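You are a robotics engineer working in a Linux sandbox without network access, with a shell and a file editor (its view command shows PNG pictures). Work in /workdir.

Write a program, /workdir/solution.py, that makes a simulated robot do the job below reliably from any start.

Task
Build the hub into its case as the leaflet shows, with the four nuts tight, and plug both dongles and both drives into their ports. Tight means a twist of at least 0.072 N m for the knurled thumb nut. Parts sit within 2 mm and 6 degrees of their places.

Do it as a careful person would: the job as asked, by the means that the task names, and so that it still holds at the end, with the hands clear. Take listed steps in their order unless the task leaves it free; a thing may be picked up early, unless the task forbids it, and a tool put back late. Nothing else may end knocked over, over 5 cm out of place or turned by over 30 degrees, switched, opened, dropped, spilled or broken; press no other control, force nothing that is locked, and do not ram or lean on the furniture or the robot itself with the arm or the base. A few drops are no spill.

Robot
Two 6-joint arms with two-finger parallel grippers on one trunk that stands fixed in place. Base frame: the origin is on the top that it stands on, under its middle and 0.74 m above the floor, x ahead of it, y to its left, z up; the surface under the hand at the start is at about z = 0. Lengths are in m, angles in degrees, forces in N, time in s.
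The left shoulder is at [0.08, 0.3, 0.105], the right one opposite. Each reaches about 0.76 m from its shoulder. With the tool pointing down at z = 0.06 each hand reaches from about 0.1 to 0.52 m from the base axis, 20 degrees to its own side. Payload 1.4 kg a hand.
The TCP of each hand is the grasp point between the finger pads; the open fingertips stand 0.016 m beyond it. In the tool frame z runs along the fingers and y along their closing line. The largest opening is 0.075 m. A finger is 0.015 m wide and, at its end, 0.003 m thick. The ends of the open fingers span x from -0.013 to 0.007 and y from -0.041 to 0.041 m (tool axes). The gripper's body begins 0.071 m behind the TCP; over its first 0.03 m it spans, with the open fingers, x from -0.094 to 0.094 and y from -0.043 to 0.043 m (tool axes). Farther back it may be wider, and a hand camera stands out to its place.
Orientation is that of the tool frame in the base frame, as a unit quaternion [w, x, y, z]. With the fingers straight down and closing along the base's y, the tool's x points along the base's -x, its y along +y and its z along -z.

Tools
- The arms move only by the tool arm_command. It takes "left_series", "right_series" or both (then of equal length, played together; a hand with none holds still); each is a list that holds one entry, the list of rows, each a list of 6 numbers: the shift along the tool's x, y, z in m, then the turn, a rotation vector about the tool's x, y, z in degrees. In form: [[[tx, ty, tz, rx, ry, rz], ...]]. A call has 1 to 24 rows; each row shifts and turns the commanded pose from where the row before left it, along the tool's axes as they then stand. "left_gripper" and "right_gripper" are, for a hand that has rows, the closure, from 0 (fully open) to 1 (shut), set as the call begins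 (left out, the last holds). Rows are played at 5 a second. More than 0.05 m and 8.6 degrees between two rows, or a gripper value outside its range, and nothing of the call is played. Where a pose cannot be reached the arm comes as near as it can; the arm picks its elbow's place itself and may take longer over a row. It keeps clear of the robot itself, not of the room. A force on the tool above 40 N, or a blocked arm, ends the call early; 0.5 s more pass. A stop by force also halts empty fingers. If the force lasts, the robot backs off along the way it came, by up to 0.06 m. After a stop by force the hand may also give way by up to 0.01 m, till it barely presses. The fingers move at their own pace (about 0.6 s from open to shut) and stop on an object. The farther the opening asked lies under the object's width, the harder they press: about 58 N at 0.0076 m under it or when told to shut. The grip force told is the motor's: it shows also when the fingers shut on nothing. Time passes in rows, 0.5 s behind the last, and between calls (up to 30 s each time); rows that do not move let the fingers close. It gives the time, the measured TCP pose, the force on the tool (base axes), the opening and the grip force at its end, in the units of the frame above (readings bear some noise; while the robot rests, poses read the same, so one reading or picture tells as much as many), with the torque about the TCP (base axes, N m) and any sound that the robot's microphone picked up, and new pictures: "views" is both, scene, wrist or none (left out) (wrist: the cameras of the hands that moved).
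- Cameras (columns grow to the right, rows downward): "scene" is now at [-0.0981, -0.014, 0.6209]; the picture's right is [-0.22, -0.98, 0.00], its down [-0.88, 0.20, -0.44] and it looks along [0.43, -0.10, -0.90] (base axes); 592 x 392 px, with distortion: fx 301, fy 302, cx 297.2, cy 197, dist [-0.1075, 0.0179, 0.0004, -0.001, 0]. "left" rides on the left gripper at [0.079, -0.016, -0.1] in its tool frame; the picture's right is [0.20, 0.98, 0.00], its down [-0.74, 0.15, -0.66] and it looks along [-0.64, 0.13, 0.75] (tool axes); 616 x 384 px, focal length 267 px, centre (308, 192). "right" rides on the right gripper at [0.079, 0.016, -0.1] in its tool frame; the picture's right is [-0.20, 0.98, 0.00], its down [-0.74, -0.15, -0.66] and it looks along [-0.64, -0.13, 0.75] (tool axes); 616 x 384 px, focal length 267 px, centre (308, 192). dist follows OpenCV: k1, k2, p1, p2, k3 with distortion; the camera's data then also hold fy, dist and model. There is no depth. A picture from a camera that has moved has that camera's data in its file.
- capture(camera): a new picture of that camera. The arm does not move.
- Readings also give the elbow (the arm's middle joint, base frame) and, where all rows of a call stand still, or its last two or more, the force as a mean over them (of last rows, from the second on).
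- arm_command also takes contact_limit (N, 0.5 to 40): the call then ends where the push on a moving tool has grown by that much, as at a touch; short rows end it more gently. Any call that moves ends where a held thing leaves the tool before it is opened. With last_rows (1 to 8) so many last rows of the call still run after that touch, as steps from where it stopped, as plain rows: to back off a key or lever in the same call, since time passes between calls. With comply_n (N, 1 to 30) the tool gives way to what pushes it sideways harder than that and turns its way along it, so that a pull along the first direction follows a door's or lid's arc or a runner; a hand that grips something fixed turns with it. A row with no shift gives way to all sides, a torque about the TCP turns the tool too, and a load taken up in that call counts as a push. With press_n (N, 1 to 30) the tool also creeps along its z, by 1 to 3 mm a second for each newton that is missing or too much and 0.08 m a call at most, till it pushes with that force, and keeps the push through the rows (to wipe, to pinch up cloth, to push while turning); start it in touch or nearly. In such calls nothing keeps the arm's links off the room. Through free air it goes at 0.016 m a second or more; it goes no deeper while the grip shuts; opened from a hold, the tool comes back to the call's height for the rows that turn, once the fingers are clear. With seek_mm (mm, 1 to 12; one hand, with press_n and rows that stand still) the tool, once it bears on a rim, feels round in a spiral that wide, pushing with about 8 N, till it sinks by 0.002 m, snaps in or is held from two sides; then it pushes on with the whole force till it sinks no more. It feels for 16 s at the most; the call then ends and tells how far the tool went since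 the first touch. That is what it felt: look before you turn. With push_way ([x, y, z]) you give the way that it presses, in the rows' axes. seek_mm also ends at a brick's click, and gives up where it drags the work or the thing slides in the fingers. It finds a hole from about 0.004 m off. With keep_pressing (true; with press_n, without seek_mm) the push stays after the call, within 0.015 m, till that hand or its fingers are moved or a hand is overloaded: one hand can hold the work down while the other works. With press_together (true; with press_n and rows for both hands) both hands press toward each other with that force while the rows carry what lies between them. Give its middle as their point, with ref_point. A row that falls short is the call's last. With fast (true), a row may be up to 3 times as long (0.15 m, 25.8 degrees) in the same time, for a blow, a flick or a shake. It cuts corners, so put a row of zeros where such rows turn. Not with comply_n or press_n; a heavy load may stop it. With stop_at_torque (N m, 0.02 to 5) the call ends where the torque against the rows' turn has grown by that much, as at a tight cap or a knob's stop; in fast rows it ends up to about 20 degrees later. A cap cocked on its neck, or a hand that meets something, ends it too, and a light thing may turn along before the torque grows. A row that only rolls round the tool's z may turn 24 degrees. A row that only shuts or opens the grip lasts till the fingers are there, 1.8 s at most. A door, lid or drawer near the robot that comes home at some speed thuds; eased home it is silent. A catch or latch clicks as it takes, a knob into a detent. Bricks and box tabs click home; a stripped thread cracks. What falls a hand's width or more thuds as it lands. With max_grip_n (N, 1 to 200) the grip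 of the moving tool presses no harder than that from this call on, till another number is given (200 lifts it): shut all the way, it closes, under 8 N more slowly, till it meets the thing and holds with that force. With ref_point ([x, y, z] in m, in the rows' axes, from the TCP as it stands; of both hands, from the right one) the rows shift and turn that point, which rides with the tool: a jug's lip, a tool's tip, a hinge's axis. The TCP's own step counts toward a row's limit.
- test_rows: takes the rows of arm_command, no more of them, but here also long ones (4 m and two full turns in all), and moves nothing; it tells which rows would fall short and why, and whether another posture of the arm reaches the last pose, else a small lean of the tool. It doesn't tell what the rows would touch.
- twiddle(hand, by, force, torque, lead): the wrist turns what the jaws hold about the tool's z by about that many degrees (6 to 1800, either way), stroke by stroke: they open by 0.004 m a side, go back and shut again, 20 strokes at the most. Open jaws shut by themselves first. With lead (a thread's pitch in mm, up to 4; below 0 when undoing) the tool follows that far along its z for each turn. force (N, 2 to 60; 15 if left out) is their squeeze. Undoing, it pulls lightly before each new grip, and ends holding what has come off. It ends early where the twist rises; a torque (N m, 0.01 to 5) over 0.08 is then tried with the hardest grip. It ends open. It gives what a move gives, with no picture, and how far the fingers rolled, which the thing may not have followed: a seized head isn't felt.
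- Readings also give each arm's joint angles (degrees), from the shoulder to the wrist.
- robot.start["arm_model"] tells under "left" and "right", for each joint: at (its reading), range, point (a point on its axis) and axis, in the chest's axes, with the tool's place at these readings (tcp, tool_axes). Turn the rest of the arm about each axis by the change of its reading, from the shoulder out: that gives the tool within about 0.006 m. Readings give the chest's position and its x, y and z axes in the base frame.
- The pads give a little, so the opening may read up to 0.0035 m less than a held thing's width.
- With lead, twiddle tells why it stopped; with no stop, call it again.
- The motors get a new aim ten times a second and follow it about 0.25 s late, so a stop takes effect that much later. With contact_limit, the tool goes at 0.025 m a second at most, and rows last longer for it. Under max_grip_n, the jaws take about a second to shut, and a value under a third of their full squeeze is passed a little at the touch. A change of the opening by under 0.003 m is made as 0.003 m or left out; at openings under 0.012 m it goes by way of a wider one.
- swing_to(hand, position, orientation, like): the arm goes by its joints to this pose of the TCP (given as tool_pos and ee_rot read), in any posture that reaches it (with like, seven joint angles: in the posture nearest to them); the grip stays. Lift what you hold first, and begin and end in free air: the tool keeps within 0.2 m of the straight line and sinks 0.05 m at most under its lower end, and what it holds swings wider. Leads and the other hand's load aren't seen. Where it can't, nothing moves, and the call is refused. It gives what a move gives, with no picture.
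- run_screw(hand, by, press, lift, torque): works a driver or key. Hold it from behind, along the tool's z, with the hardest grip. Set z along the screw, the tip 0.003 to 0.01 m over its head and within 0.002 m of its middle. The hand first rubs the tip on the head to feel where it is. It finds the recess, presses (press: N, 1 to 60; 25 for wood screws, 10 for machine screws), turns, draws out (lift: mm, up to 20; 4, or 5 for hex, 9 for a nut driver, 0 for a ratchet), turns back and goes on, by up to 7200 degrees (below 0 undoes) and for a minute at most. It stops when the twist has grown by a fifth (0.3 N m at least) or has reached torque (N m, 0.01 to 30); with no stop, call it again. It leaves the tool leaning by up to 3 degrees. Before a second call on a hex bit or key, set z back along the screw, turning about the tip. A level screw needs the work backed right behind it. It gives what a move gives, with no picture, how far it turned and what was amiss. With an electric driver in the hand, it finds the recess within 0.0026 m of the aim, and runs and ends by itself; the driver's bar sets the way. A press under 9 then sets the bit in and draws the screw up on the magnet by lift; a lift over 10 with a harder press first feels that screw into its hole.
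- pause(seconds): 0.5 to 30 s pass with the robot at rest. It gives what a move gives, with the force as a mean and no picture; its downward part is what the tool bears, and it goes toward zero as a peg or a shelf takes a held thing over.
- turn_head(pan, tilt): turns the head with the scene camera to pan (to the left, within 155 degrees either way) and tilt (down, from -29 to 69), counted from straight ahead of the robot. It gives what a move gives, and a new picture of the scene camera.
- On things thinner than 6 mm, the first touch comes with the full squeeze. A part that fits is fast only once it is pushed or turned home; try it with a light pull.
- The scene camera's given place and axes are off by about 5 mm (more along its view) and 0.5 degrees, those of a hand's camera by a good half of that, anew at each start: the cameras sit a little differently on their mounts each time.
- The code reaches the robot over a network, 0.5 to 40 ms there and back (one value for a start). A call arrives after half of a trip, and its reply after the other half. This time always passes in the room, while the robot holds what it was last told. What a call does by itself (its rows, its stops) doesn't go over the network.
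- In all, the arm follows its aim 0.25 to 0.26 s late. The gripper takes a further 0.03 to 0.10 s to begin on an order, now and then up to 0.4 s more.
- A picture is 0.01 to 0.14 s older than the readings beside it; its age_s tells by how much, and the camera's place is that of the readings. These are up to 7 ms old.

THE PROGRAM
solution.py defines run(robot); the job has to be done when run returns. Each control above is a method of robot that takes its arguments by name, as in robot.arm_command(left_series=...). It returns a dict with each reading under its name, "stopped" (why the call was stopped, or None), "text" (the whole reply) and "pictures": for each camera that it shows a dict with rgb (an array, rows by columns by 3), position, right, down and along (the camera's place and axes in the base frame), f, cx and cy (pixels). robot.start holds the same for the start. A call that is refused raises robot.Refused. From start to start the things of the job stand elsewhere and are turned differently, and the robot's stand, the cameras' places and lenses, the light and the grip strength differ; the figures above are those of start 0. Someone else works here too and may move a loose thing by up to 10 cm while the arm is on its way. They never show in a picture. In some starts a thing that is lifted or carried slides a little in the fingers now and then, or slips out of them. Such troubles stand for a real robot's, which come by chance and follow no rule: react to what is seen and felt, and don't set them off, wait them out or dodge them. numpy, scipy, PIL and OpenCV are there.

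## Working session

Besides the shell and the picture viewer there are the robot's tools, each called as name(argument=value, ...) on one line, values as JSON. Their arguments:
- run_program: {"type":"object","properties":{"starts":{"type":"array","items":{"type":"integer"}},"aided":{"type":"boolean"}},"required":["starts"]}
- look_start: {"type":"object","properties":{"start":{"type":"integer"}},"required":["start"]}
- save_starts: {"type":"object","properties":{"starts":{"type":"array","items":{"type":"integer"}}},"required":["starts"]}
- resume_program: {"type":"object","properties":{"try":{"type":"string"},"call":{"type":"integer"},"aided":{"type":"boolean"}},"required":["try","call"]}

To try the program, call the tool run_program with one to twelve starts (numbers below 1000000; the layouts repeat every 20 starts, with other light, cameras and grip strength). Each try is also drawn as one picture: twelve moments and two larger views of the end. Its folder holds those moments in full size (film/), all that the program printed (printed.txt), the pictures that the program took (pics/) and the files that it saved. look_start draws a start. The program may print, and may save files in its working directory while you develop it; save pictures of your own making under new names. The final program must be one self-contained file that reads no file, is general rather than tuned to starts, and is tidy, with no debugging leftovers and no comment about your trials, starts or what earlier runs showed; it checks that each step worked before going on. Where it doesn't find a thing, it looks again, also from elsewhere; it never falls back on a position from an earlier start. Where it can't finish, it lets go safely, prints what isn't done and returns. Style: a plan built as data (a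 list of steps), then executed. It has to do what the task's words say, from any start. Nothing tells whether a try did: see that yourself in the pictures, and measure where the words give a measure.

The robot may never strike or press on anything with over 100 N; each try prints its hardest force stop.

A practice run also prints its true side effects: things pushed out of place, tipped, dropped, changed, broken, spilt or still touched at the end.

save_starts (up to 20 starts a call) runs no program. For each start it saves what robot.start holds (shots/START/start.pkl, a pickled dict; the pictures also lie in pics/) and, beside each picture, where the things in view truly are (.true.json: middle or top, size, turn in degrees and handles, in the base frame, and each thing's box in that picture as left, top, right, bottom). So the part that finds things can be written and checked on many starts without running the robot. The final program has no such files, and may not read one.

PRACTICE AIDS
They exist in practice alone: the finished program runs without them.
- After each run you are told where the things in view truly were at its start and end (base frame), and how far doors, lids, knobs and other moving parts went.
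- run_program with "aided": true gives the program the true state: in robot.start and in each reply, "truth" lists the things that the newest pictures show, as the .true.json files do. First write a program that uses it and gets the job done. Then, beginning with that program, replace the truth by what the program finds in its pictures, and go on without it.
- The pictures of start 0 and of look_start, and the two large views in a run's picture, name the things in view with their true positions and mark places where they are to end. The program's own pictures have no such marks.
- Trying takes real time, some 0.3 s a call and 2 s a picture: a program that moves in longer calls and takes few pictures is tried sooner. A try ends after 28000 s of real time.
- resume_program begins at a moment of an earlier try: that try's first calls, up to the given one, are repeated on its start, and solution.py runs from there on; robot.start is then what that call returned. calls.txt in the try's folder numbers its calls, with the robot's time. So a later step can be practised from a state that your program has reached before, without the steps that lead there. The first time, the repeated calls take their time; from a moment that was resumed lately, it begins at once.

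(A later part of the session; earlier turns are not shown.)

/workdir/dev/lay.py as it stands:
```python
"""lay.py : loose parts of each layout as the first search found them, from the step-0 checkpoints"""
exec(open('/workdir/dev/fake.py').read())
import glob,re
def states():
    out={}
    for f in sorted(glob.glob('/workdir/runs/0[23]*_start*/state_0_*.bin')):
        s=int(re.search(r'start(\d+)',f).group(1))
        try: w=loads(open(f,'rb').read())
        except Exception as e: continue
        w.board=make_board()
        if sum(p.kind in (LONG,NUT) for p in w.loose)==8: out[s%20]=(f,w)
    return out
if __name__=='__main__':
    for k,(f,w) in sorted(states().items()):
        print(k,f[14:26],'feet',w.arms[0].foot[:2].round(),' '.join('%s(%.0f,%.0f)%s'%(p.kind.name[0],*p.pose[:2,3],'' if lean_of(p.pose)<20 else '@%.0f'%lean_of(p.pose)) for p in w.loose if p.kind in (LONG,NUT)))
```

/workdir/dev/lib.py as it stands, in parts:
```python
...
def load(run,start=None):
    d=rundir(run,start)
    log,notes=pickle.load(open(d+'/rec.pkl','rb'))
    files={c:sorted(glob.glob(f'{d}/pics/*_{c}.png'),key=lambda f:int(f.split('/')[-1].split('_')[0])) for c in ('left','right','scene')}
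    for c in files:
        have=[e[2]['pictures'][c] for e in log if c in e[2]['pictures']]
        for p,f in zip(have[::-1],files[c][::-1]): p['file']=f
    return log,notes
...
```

```bash
cd /workdir && cat src/65_find.py src/90_run.py; cat dev/build.sh dev/harness.py dev/resume.sh
```

```text
# ---------------------------------------------------------------- finding parts

AREA = np.array([(-260, -290), (165, 290)])     # where parts may lie


def along_axes(pose, spread):
    """Deviations along and about the axes in which the pose is given, for a Fit of the thing that has this pose."""
    spread = spread if np.ndim(spread) == 2 else np.diag(spread)
    return np.kron(np.eye(2), pose[:3, :3].T) @ spread[:, spread.any(0)]


def oddness(change):
    """How clearly (0 to 1) a change of tone is more than grain or shadow."""
    scaled = change / (0.08, 0.06, 0.08)
    scaled[..., 0] = np.maximum(scaled[..., 0], -0.3 * scaled[..., 0])
    return np.clip(np.linalg.norm(scaled, axis=-1) - 1, 0, 1)


class Ground:
    """How a picture differs from the bare mat and table, where the known bodies leave these in view."""

    def __init__(self, view):
        self.view, self.bodies = view, view.bodies + [Body([box((-94, 10), (-50, 50), (-100, -58), BLACK)], held=True)]
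        pixels = np.indices(view.size, dtype=float).T
        colours = view.cast(self.bodies, pixels[::2, ::2].reshape(-1, 2))[1].reshape(pixels[::2, ::2].shape[:2] + (3,))
        places, tones = view.on_level(pixels, 0)[..., :2], tone(view.rgb)
        within = np.all((places > AREA[0]) & (places < AREA[1]), axis=-1)
        self.bare, self.change, self.open = np.zeros_like(tones), np.zeros_like(tones), np.zeros(within.shape, np.float32)
        for colour in (GREEN, TABLE):
            mask = cv2.resize(np.uint8(np.all(colours == colour, axis=-1)), tuple(view.size), interpolation=cv2.INTER_NEAREST)
            mask = within & (cv2.erode(mask, np.ones((3, 3))) > 0)
            if mask.sum() > 500:
                self.bare[mask], self.change[mask], self.open[mask] = tone(colour), tones[mask] - np.median(tones[mask], axis=0), 1
        # Shade is the median brightness nearby; covered pixels vote for black and white in turn, which cancels out.
        votes = np.where(self.open, np.clip(128 + 80 * self.change[..., 0], 0, 255), pixels.sum(-1) % 2 * 255)
        self.change[..., 0] -= self.open * (cv2.medianBlur(np.uint8(votes), 41) - 128.0) / 80

    def shows(self, colour, bare, change):
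        return 2 / (2 + (bare + change - tone(colour)) ** 2 @ TONE_TRUST) * oddness(change)

    def suspects(self, kind):
        """Places with a patch of about this kind's size and, for the small round ones, its colour; the largest first."""
        patches = np.uint8((self.shows(kind.colour, self.bare, self.change) if kind.is_round else oddness(self.change)) > 0.5)
        _, labels, _, middles = cv2.connectedComponentsWithStats(cv2.dilate(patches, np.ones((3, 3))))
        places = self.view.on_level(middles, ground_at(self.view.on_level(middles, MAT))[:, None] + kind.heights[0])
        areas = np.bincount(labels.ravel(), patches.ravel()) * self.pixel_area(places)
        return [places[k] for k in np.argsort(-areas) if 0.2 < areas[k] / kind.radius ** 2 < 4]

    def pixel_area(self, places):
        seen = apply(inv(self.view.pose), places)
        return seen[..., 2] ** 3 / np.linalg.norm(seen, axis=-1) / self.view.focal.prod()

    def likeness(self, part, offsets):
        """For each offset of the part, the area (mm2) over which the picture shows it, less that which speaks against it."""
        view, kind = self.view, part.kind
        middles = view.pixels(apply(inv(view.pose), part.pose[:3, 3] + np.vstack([np.zeros(3), offsets])))
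        area = self.pixel_area(part.pose[:3, 3])
        step = (kind.radius + 4) / 14 / np.sqrt(area)
        pixels = middles[0] + step * np.transpose(grid(*[np.arange(-16, 17)] * 2))
        _, colours, owners = view.cast([part] + self.bodies, pixels)
        spots, covered = pixels + (middles[1:] - middles[0])[:, None], owners == 0
        bare, change = view.sample(spots, self.bare), view.sample(spots, self.change)
        shown = self.shows(np.where(covered[:, None], colours, kind.colour), bare, change)
        missing = oddness(tone(colours) - bare) * (1 - oddness(change))
        gains = np.where(covered, shown - missing, -shown * (shown > 0.5))
        return (gains * (view.sample(spots, self.open) == 1) * view.inside(spots)).sum(1) * step ** 2 * area


def locate(view, part, spread, looks=None):
    """Corrects where a part lies, within deviations along and about the world's axes, in the best of its looks; gives the fit."""
    spread = np.multiply(spread, (1, 1, 1, 1, 1, not (part.kind.is_round and abs(part.pose[2, 2]) > 0.9)))
    bodies, usual, fits = view.bodies + [part] * (part not in view.bodies), part.solids, []
    for part.solids in [usual] + [solids for solids in looks or [] if solids is not usual]:
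        fits.append(Fit(view, bodies, [part], {part: along_axes(part.pose, spread)}, search=(2, 1), spacing=1.5))
        fits[-1].undo()
    fit, part.solids = max(fits, key=lambda fit: fit.share), usual
    fit.put(fit.values * fit.holds)
    return fit


def identify(views, kind, place):
    """The part of this kind that rests near the place as the views show it, if there is one."""
    grounds, found = [Ground(view) for view in views], []
    offsets = triple(*grid(*[np.linspace(-1, 1, 13) * max(6, kind.radius / 2)] * 2), 0)
    for rest, height in zip(kind.rests, kind.heights):
        trials = []
        for yaw in [0] if kind.is_round and rest % 180 == 0 else YAWS[:12] if kind.flips else YAWS:
            part = Part(kind, shift(*place[:2], ground_at(place) + height) @ spin(z=yaw) @ spin(x=rest))
            scores = np.mean([ground.likeness(part, offsets) for ground in grounds], 0) / kind.radius ** 2
            part.pose = frame(pos=offsets[scores.argmax()]) @ part.pose
            share = np.mean([locate(view, part, (1, 1, 0, 0, 0, 5)).share for view in views]) if scores.max() > -0.3 else 0
            trials.append((scores.max(), share, part))
        found.append(max(trials, key=lambda trial: 0.3 * trial[0] + trial[1]))
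    say('   identify', kind.name, place, *[f'| {lean_of(p.pose):.0f} {a:.2f} {b:.2f} {p.pose[:2, 3]} {heading(p.pose[:3, 0]):.0f}' for a, b, p in found])
    score, share, part = max(found, key=lambda trial: 0.3 * trial[0] + trial[1])
    return part if 0.3 * score + share > 0.55 else None


class Finder(Bench):
    """Keeps track of the loose parts, and looks for those that are missing."""

    def __init__(self, robot):
        super().__init__(robot)
        self.missing = [(kind, None) for kind in 4 * (LONG, NUT)]   # with the place where each was last known to be

    def lose(self, part, place):
        self.loose = [other for other in self.loose if other is not part]
        self.missing.append((part.kind, place))

    def search(self):
        """Looks over the bench till all missing parts are found, first where they were last."""
        spots = triple(*grid(*(np.arange(low, high, 20) for low, high in (AREA + ((40, 20), (0, 0))).T)), MAT)
        interest = 1 + sum(30 * np.exp(-(np.linalg.norm(spots - place, axis=1) / 90) ** 2) for _, place in self.missing if place is not None)
        checked = []
        for view in self.tour(spots, interest * np.ones(len(spots)), 22 if self.missing else 0, lowest=75):
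            ground = Ground(view)
            for kind in dict(self.missing):
                for place in ground.suspects(kind):
                    known = [part.pose[:3, 3] for part in self.loose if part.kind is kind] + checked
                    near = np.linalg.norm(place - view.pose[:3, 3]) < 320
                    if near and kind in dict(self.missing) and all(np.linalg.norm(place - other) > 9 for other in known):
                        checked.append(place)
                        self.inspect(kind, place)
            if not self.missing:
                return

    def inspect(self, kind, place):
        """Takes a close look from three sides at what may be a missing part."""
        part = identify(list(self.tour(place[None], np.ones(1), 3)), kind, place)
        if part and all(np.linalg.norm((part.pose - other.pose)[:3, 3]) > 6 for other in self.loose):
            self.loose.append(part)
            del self.missing[[missed for missed, _ in self.missing].index(kind)]

    def find(self, kind):
        """The loose parts of this kind, those that stand upright first."""
        if not any(part.kind is kind for part in self.loose):
            self.search()
        parts = [part for part in self.loose if part.kind is kind]
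        if not parts:
            raise Trouble(f'the {kind.name} is not to be found')
        return sorted(parts, key=lambda part: tumbles(part.pose))
# ---------------------------------------------------------------- the job


def port(kind, side, end):
    """The seat of a plug in the port on the left (1) or right (-1) side, at the far (1) or near (-1) end."""
    return shift(11.85 * end, (39 - SOCKET + kind.front) * side, 12.45) @ spin(z=-90 * side)


# Each step: the skill, the part, and its seat in the frame of the case bottom's top face.
PLAN = ([('stack', SHORT, shift(x, y, 4)) for x, y in POSTS]
        + [('stack', HUB, shift(z=8.8))]
        + [('stack', LONG, shift(x, y, 15.6)) for x, y in POSTS]
        + [('stack', COVER, shift(z=23.1))]
        + [('screw', NUT, shift(x, y, 29.1)) for x, y in POSTS]
        + [('plug_in', kind, port(kind, side, end))
           for kind, side, end in ((DONGLE, 1, -1), (DONGLE, -1, 1), (RED_DRIVE, 1, 1), (BLUE_DRIVE, -1, -1))])


def run(robot):
    worker, left = None, list(PLAN)
    try:
        worker = Worker(robot)
        worker.prepare()
        while left:
            worker.carry_out(*left[0])
            del left[0]
    except (Trouble, robot.Refused) as trouble:
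        print(f'Stopped: {trouble}.')
        print('Not done:', ', '.join(f'{skill} {kind.name}' for skill, kind, _ in left))
    if worker:
        worker.finish()
#!/bin/bash
# dev/build.sh [final | extra dev files ...]
cd /workdir
if [ "$1" = final ]; then cat src/*.py > solution.py; else cat src/*.py dev/harness.py "$@" > solution.py; fi
python -m py_compile solution.py && wc -l solution.py


# ================================================================ development harness
import pickle as _pk, io as _io, base64 as _b64, zlib as _zl, time as _time, traceback as _tb
np.set_printoptions(precision=2, suppress=True, linewidth=200)
_G = globals()
_NAMES = ['Solid', 'Body', 'Part', 'Kind', 'Arm', 'Chain', 'Bench', 'Worker', 'View', 'Move', 'SHORT', 'LONG', 'NUT', 'HUB', 'COVER', 'DONGLE', 'RED_DRIVE', 'BLUE_DRIVE']
def _table():
    t = {n: _G[n] for n in _NAMES}
    for n in _NAMES[10:]: t[n + '.s'] = _G[n].solids
    for s in SIGNS: t['F%d' % s] = FINGERS[s]
    return t
def dumps(obj):
    ids = {id(v): k for k, v in _table().items()}
    class P(_pk.Pickler):
        def persistent_id(s, o):
            if type(o).__name__ in ('Rec', 'Fake'): return 'robot'
            return ids.get(id(o))
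    f = _io.BytesIO(); P(f).dump(obj); return _zl.compress(f.getvalue())
def loads(data, robot=None):
    t = dict(_table(), robot=robot)
    class U(_pk.Unpickler):
        def persistent_load(s, k): return t[k]
    w = U(_io.BytesIO(_zl.decompress(data))).load(); [a.__dict__.setdefault(k, v) for a in w.arms for k, v in dict(mate=w.arms[a is w.arms[0]], push=np.zeros(3), heard='', sign=1 if a.side == 'left' else -1).items()]; return w
class Rec:
    def __init__(s, robot):
        s._r = robot; s.start = robot.start; s.Refused = robot.Refused
        s.log = [('start', {}, s._slim(robot.start))]; s.notes = []; s.lines = []; s.base = 0
    def _slim(s, r):
        d = dict(r); d['pictures'] = {k: {a: b for a, b in p.items() if a != 'rgb'} for k, p in r.get('pictures', {}).items()}
        return d
    def __getattr__(s, name):
        f = getattr(s._r, name)
        def g(**k):
            r = f(**k); s.log.append((name, k, s._slim(r)))
            odd = [f'{key}: {r[key]}' for key in r if not key.startswith(('left_', 'right_', 'chest', 'head', 'left joints', 'right joints')) and key not in ('text', 'pictures', 'truth', 'clock', 'stopped', 'taken')]
            if odd or r.get('stopped'): say('   !', name, r.get('stopped'), odd)
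            return r
        return g
    def save(s):
        _pk.dump((s.log, s.notes), open('rec.pkl', 'wb')); open('log.txt', 'w').write('\n'.join(s.lines) + '\n')
REC = None
def say(*a):
    if REC is not None: REC.lines.append(f'[{REC.base + len(REC.log) - 1}] ' + ' '.join(str(round(float(x), 2)) if isinstance(x, (float, np.floating)) else str(x) for x in a))
def wrap(cls, name, before=None, after=None):
    if not hasattr(cls, name): return
    f = getattr(cls, name)
    def g(self, *a, **k):
        if REC is None: return f(self, *a, **k)
        if before: before(self, *a, **k)
        try: r = f(self, *a, **k)
        except Trouble as e:
            if not getattr(e, 'told', 0): say('  TROUBLE in', name, ':', e); e.told = 1
            raise
        if after: after(self, r, *a, **k)
        return r
    setattr(cls, name, g)
LAST = {}
def _fit_done(self, r, view, bodies, wanted, free, *a, **k):
    LAST['fit'] = self
wrap(Fit, '__init__', after=_fit_done)
def _moved(fit):
    return ' '.join(str(twist_of(inv(p) @ t.pose)) for t, p in fit.poses.items())
def snap(self, arm, view, tag):
    last = max(i for i, e in enumerate(REC.log) if arm.side in e[2]['pictures'])
    REC.notes.append(dict(tag=tag, call=last, side=arm.side, pose=view.pose, mount=view.mount, state=dumps(self)))
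def _looked(self, view, arm, *a, **k):
    f = LAST['fit']; say('    look', arm.side, 'note', len(REC.notes), 'placed' if view.placed else 'NOT PLACED', 'share', f.share, 'n', len(f.good), _moved(f)); snap(self, arm, view, 'look')
wrap(Bench, 'look', after=_looked)
_locate = locate
def locate(view, part, *a):
    f = _locate(view, part, *a)
    import sys
    if REC is not None and sys._getframe(1).f_code.co_name in ('pick', 'confirm', 'screw'):
        self = sys._getframe(1).f_locals['self']; arm = [a for a in self.arms if a.mount is view.mount][0]
        say('    locate', part.kind.name, 'note', len(REC.notes), 'share', f.share, 'n', len(f.good), part.pose[:3, 3], _moved(f))
        keep = self.loose; self.loose = keep + [part] * (part not in keep); snap(self, arm, view, 'locate'); self.loose = keep
    return f
def _loaded(self, r, arm, view, *a, **k):
    f = r; say('    load', 'note', len(REC.notes), 'share', f.share, 'n', len(f.good), arm.load and arm.load.pose[:3, 3], _moved(f)); snap(self, arm, view, 'load')
wrap(Worker, 'check_load', after=_loaded)
def _yt(T): return np.array([heading(-T[:3, 0]), np.degrees(np.arctan2(-T[2, 0], -T[2, 2]))])
wrap(Worker, 'pick', before=lambda s, m: say('  pick', m.part.kind.name, m.arm.side, m.part.pose[:3, 3], 'lean', lean_of(m.part.pose), 'yaw,tilt', _yt(m.part.pose @ m.grasp), '->', m.goal[:3, 3], _yt(m.goal @ m.grasp), 'merit', m.merit))
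wrap(Arm, 'approach', after=lambda s, r, goal, *a, **k: say('    approached', s.miss(goal), 'trim', s.trim))
wrap(Arm, 'grip', after=lambda s, r, w, *a, **k: say('    grip', w, s.width, REC.log[-1][2][s.side + '_finger_force']))
wrap(Arm, 'find_mount', after=lambda s, r: say('  mount', s.side, s.mount[:3, 3], LAST['fit'].share))
wrap(Bench, 'get_bearings', after=lambda s, r, arm: say('  errors', arm.errors[:24]))
for _n in ('fly', 'put_down', 'stack', 'screw', 'plug_in', 'fetch', 'stopover', 'find', 'pick', 'clear_hands'): wrap(Worker, _n)
RESUME = None
def checkpoint(worker, index):
    say('CHECKPOINT', index); open(f'state_{index}_{REC.base + len(REC.log) - 1}.bin', 'wb').write(dumps(worker))
def dev_run(robot):
    if RESUME:
        first, REC.base, data = RESUME; worker = loads(_b64.b64decode(data), robot); first = FIRST or first
    else:
        first = 0; worker = Worker(robot); worker.prepare()
    say('MISSING', [k.name for k, _ in worker.missing])
    try:
        for index, step in list(enumerate(PLAN))[first:STOP]:
            checkpoint(worker, index); say('STEP', index, step[0], step[1].name, step[2][:3, 3])
            worker.carry_out(*step)
        checkpoint(worker, STOP or 18)
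    finally:
        if STOP is None: worker.finish()
STOP = FIRST = None
def run(robot):
    global REC
    REC = Rec(robot); t = _time.process_time()
    try: dev_run(REC)
    except Trouble as e: say('ENDED', e)
    except Exception: say(_tb.format_exc()[-900:])
    say('cpu', _time.process_time() - t); REC.save(); print('\n'.join([l for l in REC.lines if 'RETRY' in l or 'ENDED' in l or 'Error' in l or 'MISSING [\'' in l][-6:] + [l for l in REC.lines if 'STEP' in l][-1:])[-600:])
#!/bin/bash
# resume.sh run start step [stop] [extra files]: builds a program that goes on from that checkpoint, prints the call
cd /workdir; f=$(ls runs/$(printf %03d $1)_start$2/state_$3_*.bin | head -1); call=$(basename $f .bin | cut -d_ -f3)
echo "RESUME = ($3, $call, '$(base64 -w0 $f)'); STOP = ${4:-None}" > /tmp/resume.py
dev/build.sh "${@:5}" /tmp/resume.py; echo "try $(basename $(dirname $f)) call $call"
```

```bash
cd /workdir && cat src/70_skills.py
```

```text
# ---------------------------------------------------------------- handling parts


class Handler(Finder):
    """Takes parts, carries them and lays them down."""

    def check_load(self, arm, view, touching=None):
        """Corrects how the part sits in the jaws. Along `touching` (world axes) its place is known from a touch."""
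        part, spreads = arm.load, [np.diag([0.4, 0.15, 0.4, 0, 1, 0]), np.diag([2, 0.2, 2, 0, 6, 0])]
        if touching is not None:
            way = touching @ arm.pose[:3, :3]
            for spread in spreads:
                spread[:3, 0], spread[:3, 2] = 3 * spread[0, 0] * unit(np.cross((0, 1, 0), way)), 0.2 * way
        fits = []
        for spread in spreads:
            fits.append(Fit(view, view.bodies, [part], {part: along_axes(part.pose, spread)}, search=(1.5, 1), spacing=1.5))
            fits[-1].undo()
        fit = fits[int(fits[1].share > fits[0].share + 0.15)]
        fit.put(fit.values * (fit.share > 0.3))
        return fit

    def pick(self, move):
        arm, part = move.arm, move.part
        rise = apply(part.pose, part.kind.points)[:, 2].max() - lowest(part.pose @ move.grasp, FINGER_POINTS) + 3
        self.travel(arm, arm.eased(shift(z=[rise + 5]) @ part.pose @ move.grasp)[0], width=move.width + 2 * GAP)
        fit = locate(self.look(arm), part, (3, 3, 0, 0, 0, 9), [part.kind.dim])
        if not fit.holds and len(fit.good) > 15:
            self.lose(part, part.pose[:3, 3])
            raise Trouble(f'the {part.kind.name} is not where it was')
        goal = part.pose @ move.grasp
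        arm.settle(arm.eased(shift(z=[rise]) @ goal)[0], within=1.5)
        arm.settle(goal, within=1.0)
        arm.grip(move.width - part.kind.squeeze)
        if arm.squeeze < 6 or not move.width - 4.5 < arm.width < np.ptp(apply(inv(move.grasp), part.kind.points)[:, 1]) + 1:
            self.lose(part, part.pose[:3, 3])
            raise Trouble(f'the jaws did not close on the {part.kind.name}')
        self.loose.remove(part)
        part.hold(inv(move.grasp))
        arm.load = part
        # Pressed on its support, the part is at a known height, and so one picture tells how it sits in the jaws.
        arm.follow([shift(z=-3) @ goal] * 2, pace=2)
        view = self.look(arm, strained=True)
        part.pose = twist(twist_of(arm.mount @ inv(view.pose) @ goal) * (1, 0, 1, 0, 1, 0)) @ part.pose
        self.check_load(arm, view, touching=UP)
        arm.follow(arm.eased(shift(z=[6, 16]) @ goal), pace=4)

    def let_go(self, arm):
        arm.load = None
        arm.grip(arm.width + 2 * GAP)

    def rise(self, arm):
        arm.follow(arm.eased(shift(z=[7, 14, 20]) @ arm.pose), pace=7)

    def put_down(self, move):
        arm, kind = move.arm, move.part.kind
        goal = move.goal @ move.grasp
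        self.travel(arm, arm.eased(shift(z=[10]) @ goal)[0])
        self.check_load(arm, self.look(arm))
        under = min(lowest(goal @ arm.load.pose, kind.points), lowest(goal, FINGER_POINTS))
        arm.settle(shift(z=MAT + 4 - under) @ goal, within=2)
        arm.follow([shift(z=MAT - 1.5 - under) @ goal] * 2, pace=2)
        self.loose.append(at_rest(kind, arm.pose @ arm.load.pose))
        self.let_go(arm)
        self.rise(arm)

    def free_spots(self, part):
        """Places on the mat with room for the fingers; first those that both arms reach well."""
        spots = triple(*grid(np.arange(-125, 126, 25), np.arange(-200, 201, 25), MAT))
        spots = spots[np.all(np.abs(spots[:, :2]) < BOARD - 0.6 * part.kind.radius - 15, axis=1)]
        spots = spots[self.terrain(22, without=part).room(frame(pos=spots), np.zeros((1, 3))) > -1]
        return spots[np.argsort(np.max([np.linalg.norm(spots - arm.foot, axis=1) for arm in self.arms], 0))][:40:2]

    def lay_aside(self, part, picks):
        """The move that lays a part on the mat in one of these grasps."""
        planner = Planner(self, part)
        for spot in self.free_spots(part) if picks else []:
            for move in planner.to_ground(part, spot, picks):
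                return move
        raise Trouble(f'no hand can move the {part.kind.name}')

    def dislodge(self, part):
        """Gets a part out of a corner in which no proper grasp fits, and looks how it has come to lie."""
        move = self.lay_aside(part, list(Planner(self, part).picks(part, CRAMPED)))
        self.pick(move)
        self.put_down(move)
        self.lose(self.loose[-1], move.goal[:3, 3])
        self.search()

    def fetch(self, kind, seat, way, back, liking):
        """Takes a part of this kind in a grasp that suits its seat, by way of the mat if there is none as it lies."""
        seating = CASE @ seat, back * way, liking
        for _ in range(6):
            parts = self.find(kind)
            move = best_of(Planner(self, part).to_seat(part, *seating) for part in parts)
            if move:
                self.pick(move)
                move.way = way
                return move
            moves = (Planner(self, part).stopover(part, self.free_spots(part), *seating) for part in parts)
            move = next(filter(None, moves), None)
            if move:
                self.pick(move)
                self.put_down(move)
            else:
                self.dislodge(parts[0])
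        raise Trouble(f'the {kind.name} does not come to lie so that it can be taken')

    def clear_hands(self):
        """Takes the hands off whatever they touch; what they still hold is laid on the mat."""
        for arm in self.arms:
            if arm.has_lost_load:
                self.lose(arm.load, apply(arm.pose, TIP))
                arm.load = None
        for arm in sorted(self.arms, key=lambda arm: arm.load is None):
            if not arm.parked:
                arm.relax()
                if arm.load and arm.load.kind.front:
                    arm.follow([frame(pos=-14 * (arm.pose @ arm.load.pose)[:3, 0]) @ arm.pose] * 2, pace=3)
                if not arm.load and arm.squeeze > 4 and arm.width > 2:
                    self.let_go(arm)
                self.rise(arm)
        for arm in self.arms:
            if arm.load:
                self.put_down(self.lay_aside(arm.load, [(arm, arm.width, inv(arm.load.pose)[None], np.zeros(1))]))


# ---------------------------------------------------------------- fitting parts

# How far beside the aim each further peck goes: across the jaws' closing line, and along it.
PECKS = np.vstack([np.zeros((3, 2)), ring(1.05, count=6)[[0, 3, 1, 4, 2, 5]], (0, 0), ring(2, count=10)[[0, 5, 1, 6, 4, 9, 2, 7, 3, 8]]])
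STROKE = -7.5 * np.arange(30)   # the turns that a nut goes through in one grip
CONE = 1.8                      # how far a nut sinks on a post's tip before it is turned
PITCH, TURNS = 0.5, 9           # a nut's thread, and the turns within which it must get tight
TWIST = 0.13                    # N m; a nut is turned till it takes that much more than when it runs free
SOCKET = 9.5                    # how far a plug goes in
# The rising pushes (N) on a plug, each with how far it is past the port's rim by then if it is in line.
PUSHES = [(4, 0.5), (7, 1.2), (10, 1.9), (12.5, 2.6), (15, 3.9), (17.5, 3.9), (19, 3.9)]
BRACE = 18                      # N with which the other hand holds the board down during the harder ones
ATTEMPTS = 7


def outward(tools):
    """Merit of tool poses whose camera looks away from the case's middle, and so sees the held part against the mat."""
    return 3 * np.minimum((unit(tools[:, :2, 3] - CASE[:2, 3]) * -tools[:, :2, 0]).sum(1), 0.5)


def mouth_of(kind, seat):
    """How high over its seat a part meets the tips of the posts."""
    return POST_TIP - seat[2, 3] + kind.heights[0]


def sweep(arm, poses):
    """Through how many of the poses in a row the arm can go."""
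    return np.minimum.accumulate(arm.leeway(poses).min(1) > 0).sum()


class Worker(Handler):
    """Puts parts in their places."""

    def __init__(self, robot):
        super().__init__(robot)
        self.threaded, self.twists = None, []   # the move of a nut that is on its post, and its twist every 30 degrees
        self.rim = 0.0                          # the least depth at which the plug in hand has been stopped

    def seat_of(self, move, back=0.0):
        return self.case.pose @ inv(CASE) @ frame(pos=np.multiply.outer(back, move.way)) @ move.goal

    def aim(self, move, back):
        """The tool's pose that holds the part that far back from its seat."""
        return self.seat_of(move, back) @ inv(move.part.pose)

    def line_ups(self, move, mouth):
        """Lines the part up where it begins to enter, `mouth` back from its seat, again and again with small side steps."""
        arm = move.arm
        for across, along in PECKS:
            arm.follow([self.aim(move, mouth + 5)], pace=3)
            self.check_load(arm, self.look(arm))
            jaws = arm.pose[:3, 1]
            aside = frame(pos=along * jaws + across * np.cross(move.way, jaws))
            arm.approach(aside @ self.aim(move, mouth + 3), 5 * move.way)
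            say('   peck', across, along)
            yield aside
        raise Trouble(f'the {move.part.kind.name} does not go in')

    def slip_on(self, move, mouth, depth, lead=0.0):
        """Pecks at the posts with the part till it goes on. One with a `lead` goes on only that far, as a picture has to tell."""
        arm, part = move.arm, move.part
        self.travel(arm, arm.eased(self.aim(move, [mouth + 9]))[0])
        for aside in self.line_ups(move, mouth):
            arm.follow([aside @ self.aim(move, mouth - depth)] * 2, pace=1.5)
            miss = arm.miss(self.aim(move, mouth))
            say('   pecked', miss, arm.force)
            if not lead and miss[2] > min(5.5, mouth - 2) and np.linalg.norm(miss[:2]) < 2.5:
                return
            if miss[2] < 5 and part.kind.is_round:
                view = self.look(arm, strained=True)
                self.check_load(arm, view)
                tool = view.pose @ inv(arm.mount)
                placed = tool @ part.pose
                off = (self.seat_of(move, mouth - lead) - placed)[:3, 3]
                say('   blocked', off, np.cross(unit((placed - view.pose)[:3, 3]), off))
                if lead and np.linalg.norm(np.cross(unit((placed - view.pose)[:3, 3]), off)) < 0.55:
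                    part.pose = inv(tool) @ frame(pos=off) @ placed
                    return
                part.pose = inv(tool) @ shift(z=off[2] + lead - 0.3) @ placed
                self.check_load(arm, view, touching=UP)

    def stack(self, kind, seat):
        """Slips a spacer or a plate over the posts and down to its seat."""
        mouth = mouth_of(kind, seat)
        move = self.fetch(kind, seat, UP, mouth + 4, lambda arm, tools: kind.is_round * outward(tools) - 0.08 * np.abs(tilt_of(tools) - 12))
        self.slip_on(move, mouth, min(9, mouth + 2))
        move.arm.follow([self.aim(move, -0.5)] * 2, pace=3)
        say('   down', move.arm.miss(self.aim(move, 0)), move.arm.force)
        self.let_go(move.arm)

    def stroke(self, move, height, hold):
        """Turns the nut as far as the wrist allows or till it is tight, opens the jaws, and tells whether it is tight."""
        arm, twists = move.arm, self.twists
        poses = self.seat_of(move, height) @ spin(z=STROKE) @ hold
        for last in range(4, max(sweep(arm, poses) - 1, 5), 4):
            arm.follow(poses[last - 3:last + 1])
            twists.append(arm.torque[2])
            if len(twists) > 20 and twists[-1] > np.median(twists) + TWIST:
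                arm.follow([poses[last] @ inv(hold) @ spin(z=-7) @ hold])
                say('   tight', arm.torque[2], np.median(twists), np.array(twists[-12:]), len(twists))
                self.let_go(arm)
                return True
        self.let_go(arm)
        arm.follow(shift(z=1) @ poses[last::-1])
        return False

    def screw(self, kind, seat):
        """Sets a nut on its post and turns it down, stroke by stroke, till the twist has risen enough."""
        def liking(arm, tools):
            roll = arm.sign * arm.joints_for(tools)[:, 5]
            turned = CASE @ seat @ spin(z=-60) @ inv(CASE @ seat) @ tools
            fine = (np.abs(tilt_of(tools)) < 6) & (roll > 45) & (arm.leeway(turned).min(1) > 0)
            return np.where(fine, -np.abs(tilt_of(tools)) - 0.05 * np.abs(roll - 100), -np.inf)

        mouth = mouth_of(kind, seat)
        if not self.threaded:
            move = self.fetch(kind, seat, UP, mouth + 2, liking)
            self.slip_on(move, mouth, 6, lead=CONE)
            self.threaded, self.twists, move.arm.load = move, [], None
            self.stroke(move, mouth - CONE - 2, inv(move.part.pose))
        move, arm, enough = self.threaded, self.threaded.arm, len(self.twists) + 12 * TURNS
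        nut = Part(kind, self.seat_of(move, mouth))
        holds = inv(nut.pose) @ grasps(nut, *grid(YAWS, (0, 2.5, 5)))
        hold = max(holds, key=lambda hold: sweep(arm, nut.pose @ spin(z=STROKE) @ hold) - abs(tilt_of(hold)))
        say('   hold', sweep(arm, nut.pose @ spin(z=STROKE) @ hold), tilt_of(hold), len(self.twists))
        self.travel(arm, arm.eased(self.seat_of(move, [mouth + 8]) @ hold)[0], width=move.width + 2 * GAP)
        while len(self.twists) < enough:
            height = max(mouth - CONE - PITCH * len(self.twists) / 12, 0.3)
            self.look(arm)
            arm.settle(self.seat_of(move, height) @ hold, within=1.2)
            arm.grip(move.width - 9)
            if arm.width < move.width - 4:
                self.threaded = None
                self.lose(move.part, CASE[:3, 3])
                raise Trouble('the nut has fallen off its post')
            if self.stroke(move, height, hold):
                self.threaded = None
                return
        raise Trouble('the nut does not get tight')

    def brace(self, arm):
        """Presses the board down near the edge on the arm's own side, so that a push does not slide it."""
        x, y, yaws, tilts = grid(np.arange(-120, 121, 30), (170, 200), (-30, 0, 30), (0, 15))
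        tools = shift(x, y * arm.sign, MAT) @ attitude(yaws, tilts) @ frame(pos=-TIP)
        merits = Planner(self, None).rate(arm, shift(z=2) @ tools, 20) + 0.05 * y - 0.01 * np.abs(x)
        arm.parked, goal = False, tools[merits.argmax()]
        self.fly(arm, shift(z=15) @ goal, width=0)
        arm.follow([shift(z=-2) @ goal] * 2, pace=2.5)
        arm.press(goal, -BRACE * UP)

    def push_home(self, move, aside):
        """Pushes a plug ever harder while it gives, till it snaps home. A share of the push goes down, so that the case does not tip."""
        arm, mouth = move.arm, self.aim(move, SOCKET)
        arm.follow([aside @ self.aim(move, SOCKET - 3)] * 2, pace=1.5)
        depth, depths = arm.miss(mouth) @ move.way, []
        for force, least in PUSHES:
            if force > 8 and not arm.mate.push.any():
                self.brace(arm.mate)
            arm.press(aside @ self.aim(move, max(SOCKET - depth - 2, 2)), -force * (move.way + 0.17 * UP))
            depth = arm.miss(mouth) @ move.way
            depths.append(depth)
            self.rim = min(self.rim, depth)
            if 'snap' in arm.heard or depth < self.rim + least or np.linalg.norm(arm.miss(mouth) - depth * move.way) > 3.2:
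                break
        say('   pushed', np.array(depths), twist_of(inv(self.seat_of(move, SOCKET)) @ arm.pose @ move.part.pose), arm.heard)

    def plug_in(self, kind, seat):
        """Pushes a plug into its port with the hand on that side, while the other one holds the board."""
        def liking(arm, tools):
            return -0.03 * np.abs(tilt_of(tools) - 25) - (0 if arm.sign * seat[1, 3] > 0 else np.inf)

        move = self.fetch(kind, seat, -seat[:3, 0], SOCKET + 9, liking)
        arm, move.arm.heard, self.rim = move.arm, '', 0.3
        self.travel(arm, self.aim(move, SOCKET + 9))
        for aside in self.line_ups(move, SOCKET):
            with contextlib.suppress(Trouble):
                self.push_home(move, aside)
            for each in (arm, arm.mate):
                each.unsettle(1.0 * (not arm.mate.parked))
                if each.push.any():
                    each.relax()
            if 'snap' in arm.heard:
                break
            arm.follow([frame(pos=move.way * (arm.miss(self.aim(move, SOCKET + 3)) @ move.way)) @ arm.pose] * 2, pace=2.5)
        self.let_go(arm)

    def confirm(self, kind, seat):
        """Tells by pictures whether a part is at its seat; if so, it counts to the case from then on."""
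        place = (CASE @ seat)[:3, 3]
        nearest = min(self.arms, key=lambda arm: np.linalg.norm(apply(arm.pose, TIP) - place))
        for view in itertools.chain([self.look(nearest)], self.tour(place[None], np.ones(1), 4)):
            part = Part(kind, self.case.pose @ seat)
            fit = locate(view, part, (0.3, 2, 0.5, 0, 0, 0) if kind.front else (0.4, 0.4, 2, 0, 0, 1), [kind.dim])
            off = np.linalg.norm((part.pose - self.case.pose @ seat)[:3, 3])
            say('   confirm', fit.share, len(fit.good), (part.pose - self.case.pose @ seat)[:3, 3])
            if fit.holds and off < 2:
                self.case.solids = self.case.solids + [solid.moved(seat) for solid in kind.solids]
                return True
        self.lose(part, place)
        return False

    def carry_out(self, skill, kind, seat):
        """Does one step of the plan, and begins again from where things are if something goes wrong."""
        self.failed, fitted, trouble = [], False, None
        for _ in range(ATTEMPTS):
            try:
                if trouble and not fitted:
                    self.clear_hands()
                    self.search()
                if not fitted:
                    getattr(self, skill)(kind, seat)
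                    fitted = True
                self.clear_hands()
                if self.confirm(kind, seat):
                    return
                fitted, trouble = False, Trouble(f'the {kind.name} is not at its seat')
            except Trouble as latest:
                trouble = latest
                self.failed.append(self.attempted)
            say('RETRY', trouble)
        raise trouble

    def prepare(self):
        for arm in self.arms:
            self.get_bearings(arm)
        self.search()

    def finish(self):
        """Leaves the hands empty and clear of the work, as far as they can move."""
        for action in [self.clear_hands] + [functools.partial(self.park, arm) for arm in self.arms]:
            try:
                action()
            except (Trouble, self.robot.Refused) as trouble:
                print(f'While clearing the hands: {trouble}.')
```

```bash
cd /workdir && ls -t dev | head -20; cat dev/ed.py; grep -l max_grip dev/*.py /tmp/*.py 2>/dev/null; cat dev/g.sh; cat dev/plans.py; cat dev/fake.py
```

```text
lay.py
plans.py
pk.py
calls.py
where.py
x_app.py
harness.py
push.py
susp.py
good.py
cap.py
x_capture.py
edge.py
edge2.py
plugfit.py
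conf.py
crops.py
tr.py
v.py
g.sh
def sub(p, *pairs):
    s=open(p).read()
    for a,b in pairs:
        assert a in s, (p,a)
        s=s.replace(a,b)
    open(p,'w').write(s)
def cut(p,a,b,new):
    s=open(p).read(); i=s.index(a); j=s.index(b,i) if b else len(s); open(p,'w').write(s[:i]+new+s[j:])
/tmp/x.py
#!/bin/bash
# g.sh run start from to [pattern] [width]
f=$(ls -d /workdir/runs/$(printf %03d $1)_start$2)/log.txt
awk -v a=$3 -v b=$4 '{n=substr($1,2)+0; if ($1 ~ /^\[[0-9]+\]$/) c=n; if (c>=a && c<=b) print}' $f | grep -E "${5:-.}" | sed 's/  */ /g; s/\[ /[/g; s/ \]/]/g' | cut -c1-${6:-170}
"""plans.py : the first move for each awkward loose part of each layout"""
exec(open('/workdir/dev/lay.py').read().rsplit("\nif __"+"name__",1)[0])
import time
S=states()
for k in [int(a) for a in sys.argv[1:]] or sorted(S):
    f,w=S[k]
    for p in list(w.loose):
        if p.kind is LONG:
            t=time.time(); seat=PLAN[5][2]; seating=CASE@seat,(mouth_of(LONG,seat)+4)*UP,lambda arm, tools: outward(tools) - 0.08 * np.abs(tilt_of(tools) - 12)
            P=Planner(w,p); m=P.to_seat(p,*seating); how='direct'
            if not m: m=P.stopover(p,w.free_spots(p),*seating); how='stopover'
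            if not m:
                try: m=w.lay_aside(p,list(P.picks(p,CRAMPED))); how='dislodge'
                except Trouble: how='NONE'
            if m:
                T=p.pose@m.grasp
                if how!='direct' or m.merit<-7: print(k,p.pose[:3,3],how,m.arm.side,'yaw %.0f tilt %.0f tip z %.1f'%(heading(-T[:3,0]),tilt_of(T),apply(T,TIP)[2]),'part in tool',inv(m.grasp)[:3,3],'merit %.1f'%m.merit,'%.1fs'%(time.time()-t))
            else: print(k,p.pose[:3,3],how)
exec(open('/workdir/dev/lib.py').read()); exec(open('/workdir/dev/harness.py').read())
class Fake: pass
def bench(s):
    r=Fake(); r.start=pickle.load(open(f'/workdir/shots/{s}/start.pkl','rb')); return Worker(r)
```

```bash
cd /workdir && cat /tmp/x.py; cat runs/033*/log.txt | grep -vE "look|locate|load|approach" | head -70 | cut -c1-170
```

```text
def dev_run(robot):
    w = Worker(robot)
    for arm in w.arms: w.get_bearings(arm)
    mode = int(round(w.arms[0].base[0, 3] * 1000)) % 2
    for k, part in enumerate([p for p in w.loose if p.kind is SHORT]):
        seat = PLAN[0][2]
        move = Planner(w, part).to_seat(part, CASE @ seat, 30 * UP, lambda arm, tools: -0.08 * np.abs(tilt_of(tools) - 12))
        arm, peg = move.arm, part.pose[:3, 3].copy()
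        gentle = (k + mode) % 2
        dy = (2.2, -2.2)[k // 2]
        goal = part.pose @ move.grasp @ shift(y=dy)
        w.travel(arm, shift(z=14) @ goal, width=16)
        w.look(arm)
        arm.settle(shift(z=9) @ goal, within=1.0); arm.settle(goal, within=0.7)
        v = w.look(arm); before = apply(inv(v.pose @ inv(arm.mount)), peg)
        if gentle:
            arm.take(robot.arm_command(**{arm.side + '_series': [[[0] * 6]], arm.side + '_gripper': 1 - 4.7 / 75, 'max_grip_n': 4}))
            say('G1', arm.width, arm.squeeze, robot.log[-1][2]['clock'] - robot.log[-3][2]['clock'])
            arm.take(robot.arm_command(**{arm.side + '_series': [[[0] * 6]], arm.side + '_gripper': 1 - 4.7 / 75, 'max_grip_n': 200}))
        else:
            arm.grip(4.7)
        ws = arm.width, arm.squeeze
        v = w.look(arm, strained=True); after = apply(inv(v.pose @ inv(arm.mount)), peg)
        arm.follow(shift(z=[6, 12]) @ goal, pace=3)
        say('RES', 'gentle' if gentle else 'plain', 'before', before[1], 'after', after[1], *ws, 'Fz', arm.force[2], arm.width)
        if arm.force[2] < -6:
            arm.follow([goal] * 2, pace=3)
            for side in (1, 2.5):
                arm.follow([goal @ shift(y=side * after[1] * 2)] * 2 + [goal @ shift(y=-dy)] * 2, pace=2)
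                v = w.look(arm, strained=True); after2 = apply(inv(v.pose @ inv(arm.mount)), peg)
                arm.follow(shift(z=[6, 12]) @ goal @ shift(y=-dy), pace=3)
                say('RES   freed?', side, after2[1], 'Fz', arm.force[2], arm.width)
                if arm.force[2] > -6: break
                arm.follow([goal @ shift(y=-dy)] * 2, pace=3)
            else:
                arm.grip(16); w.rise(arm); continue
        arm.follow([shift(x=20, z=14) @ goal, shift(x=20, z=-4) @ goal], pace=5); arm.grip(16); w.rise(arm)
        w.loose.remove(part)
[1]     grip 75.0 75.0 0.0
[3]     grip 12 11.8 0.1
[5]     grip 40 39.8 0.0
[6]   mount left [ 77.13 -17.48 -96.4 ] 0.97
[18]   errors [-9.64  8.36  0.23  0.16 -1.4  -0.26  0.31  0.68  0.12 -2.69  0.98  2.73  0.    0.03  0.01  0.44  0.46  0.    0.23  0.26  0.46 -0.02  0.23 -0.02]
[19]     grip 75.0 75.0 0.0
[21]     grip 12 11.7 0.0
[23]     grip 40 39.8 0.1
[24]   mount right [  76.38   14.46 -100.78] 0.81
[37]   errors [ 0.67  2.44 -5.29  0.01 -1.02  0.12  0.14  0.35 -0.62  1.14 -0.08  3.68  0.    0.05 -0.03  0.44  0.47  0.    0.44 -0.42  0.03  0.03  0.27  0.03]
[46] G1 6.1 34.6 1.3
[49] RES gentle before -1.86 after -0.26 6.1 34.1 Fz -1.3 6.1
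[51]     grip 16 16.1 0.1
[60]     grip 4.7 6.6 14.6
[62] RES plain before -1.81 after 0.11 6.6 14.6 Fz -0.5 6.6
[64]     grip 16 15.6 0.1
[73] G1 6.3 21.6 1.2
[76] RES gentle before 3.26 after 0.53 6.3 20.9 Fz -1.0 6.3
[78]     grip 16 16.3 0.1
[87]     grip 4.7 6.5 12.0
[89] RES plain before 2.49 after 0.91 6.5 12.0 Fz -1.0 6.5
[91]     grip 16 15.4 0.0
[92] cpu 7.08
[1]     grip 75.0 74.9 0.0
[3]     grip 12 11.7 0.1
[5]     grip 40 39.8 0.1
[6]   mount left [  79.18  -13.48 -101.88] 0.97
[16]   errors [ 7.    0.23 -3.66 -0.07 -1.26  0.33 -0.32  0.72 -0.19  0.99 -1.91 -5.92  0.    0.04 -0.02  0.44  0.53  0.   -0.03 -0.3   0.3  -0.02  0.03  0.03]
[17]     grip 75.0 74.9 0.0
[19]     grip 12 12.0 0.1
[21]     grip 40 40.0 0.0
[22]   mount right [  78.43   16.92 -100.04] 0.75
[33]   errors [ 6.58  0.99 -4.06  0.29 -0.89 -0.15 -0.16 -0.19 -0.04  0.73 -1.21  1.43  0.    0.06  0.03  0.36  0.68  0.    0.04 -0.04  0.09  0.07  0.02  0.01]
[39] G1 6.0 30.4 1.2
[42] RES gentle before -2.77 after -0.54 6.0 30.5 Fz -1.0 6.0
[44]     grip 16 16.1 0.0
[52]     grip 4.7 6.5 11.7
[54] RES plain before -2.91 after 0.81 6.5 11.7 Fz 0.0 6.5
[56]     grip 16 15.6 0.0
[64] G1 6.0 41.1 1.5
[67] RES gentle before 2.67 after 0.75 6.0 40.7 Fz -1.9 6.0
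[69]     grip 16 16.1 0.0
[79]     grip 4.7 6.5 11.8
[81] RES plain before 3.14 after 1.09 6.5 11.8 Fz -2.0 6.5
[83]     grip 16 15.6 0.1
[84] cpu 6.85
[1]     grip 75.0 74.9 0.0
[3]     grip 12 11.9 0.1
[5]     grip 40 39.9 0.1
[6]   mount left [ 77.82 -14.63 -99.64] 0.97
[18]   errors [-0.25  6.35 -2.69  0.16 -1.33 -0.4   0.38 -0.01  0.52  0.59  0.69  2.06  0.    0.06  0.01  0.38  0.62  0.    0.65  0.09 -0.04 -0.14  0.08 -0.01]
[19]     grip 75.0 74.9 0.0
[21]     grip 12 11.9 0.0
[23]     grip 40 39.9 0.1
[24]   mount right [  78.94   18.13 -100.14] 0.74
[36]   errors [-4.08  6.52 -3.75 -0.11 -0.96 -0.61 -0.61  1.29 -0.84  3.08 -1.16 -1.75  0.    0.02 -0.    0.35  0.16  0.    0.39  0.03  0.54  0.15 -0.03 -0.01]
[46]     grip 4.7 6.6 21.4
[48] RES plain before -0.48 after -1.72 6.6 21.4 Fz -7.7 6.6
[52] RES   freed? 1 -1.66 Fz -9.9 6.6
[56] RES   freed? 2.5 -1.56 Fz -9.4 6.6
[58]     grip 16 16.4 0.0
[70] G1 5.9 34.6 1.2
[73] RES gentle before -1.99 after -0.67 5.9 35.2 Fz -2.5 5.9
[75]     grip 16 16.1 0.0
[84]     grip 4.7 6.3 50.9
[86] RES plain before 1.68 after -0.41 6.3 50.9 Fz -3.3 6.3
[88]     grip 16 16.4 0.1
[97] G1 6.3 30.4 1.2
[100] RES gentle before 2.45 after -0.22 6.3 30.8 Fz -1.2 6.3
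[102]     grip 16 16.4 0.0
```

```bash
cd /workdir && grep -h "identify" runs/032_*/log.txt | python -c "
import sys,re
import numpy as np
rows=[]
for l in sys.stdin:
    name=l.split('identify')[1].split('[')[0].strip()
    tr=[t.split() for t in l.split('|')[1:]]
    b=max(tr,key=lambda t:0.3*float(t[1])+float(t[2]))
    rows.append((name,float(b[1]),float(b[2])))
for n in sorted(set(r[0] for r in rows)):
    a=sorted([(r[1],r[2]) for r in rows if r[0]==n])
    print(n,len(a),a[:8],'...',a[len(a)//2])
"
cat > /tmp/lift.py <<'E'
import pickle,glob,re,numpy as np
out={}
for d in sorted(glob.glob('/workdir/runs/032_*')):
    log,notes=pickle.load(open(d+'/rec.pkl','rb'))
    L=open(d+'/log.txt').read().split('\n')
    for i,l in enumerate(L):
        m=re.match(r'\[(\d+)\]\s+pick (.*?) (left|right) ',l)
        if m:
            for k in L[i+1:i+14]:
                q=re.match(r'\[(\d+)\]\s+load',k)
                if q:
                    r=log[int(q.group(1))+1][2]
                    out.setdefault(m.group(2),[]).append(r[m.group(3)+'_wrist_force'][2]); break
for k,v in out.items(): print(k,len(v),np.sort(v)[:7],np.median(v),max(v))
E
python /tmp/lift.py
```

```text
dongle 14 [(-0.27, 0.06), (-0.1, 0.37), (-0.06, 0.27), (-0.05, 0.19), (-0.02, 0.09), (-0.02, 0.38), (-0.02, 0.42), (0.0, 0.04)] ... (0.0, 0.04)
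long spacer 95 [(-1.84, 0.0), (-1.83, 0.0), (-1.82, 0.0), (-1.8, 0.0), (-1.72, 0.0), (-1.71, 0.0), (-1.71, 0.0), (-1.69, 0.0)] ... (-0.16, 0.51)
nut 55 [(-0.59, 0.0), (-0.42, 0.0), (-0.37, 0.0), (-0.37, 0.0), (-0.34, 0.0), (-0.24, 0.21), (-0.22, 0.14), (-0.22, 0.27)] ... (0.72, 0.82)
short spacer 2 [(-0.37, 0.0), (-0.19, 0.36)] ... (-0.19, 0.36)
short spacer 39 [-13.1 -12.2  -9.   -4.8  -3.7  -3.3  -3.3] -1.6 -0.2
hub 7 [-4.2 -3.3 -2.8 -2.6 -2.2 -1.6 -1.4] -2.6 -1.4
long spacer 33 [-4.  -3.8 -3.7 -2.8 -2.7 -2.6 -2.4] -1.6 -0.4
cover 6 [-2.4 -2.  -1.7 -1.4 -1.1 -0.3] -1.5499999999999998 -0.3
nut 30 [-3.8 -3.3 -2.7 -2.6 -2.2 -1.8 -1.7] -1.3 0.5
dongle 13 [-2.5 -2.4 -1.9 -1.8 -1.8 -1.6 -1.6] -1.6 -0.3
red drive 8 [-3.3 -2.8 -2.3 -2.2 -1.  -1.  -1. ] -1.6 -0.8
blue drive 7 [-2.5 -2.4 -1.6 -1.3 -0.9 -0.9 -0.5] -1.3 -0.5
```

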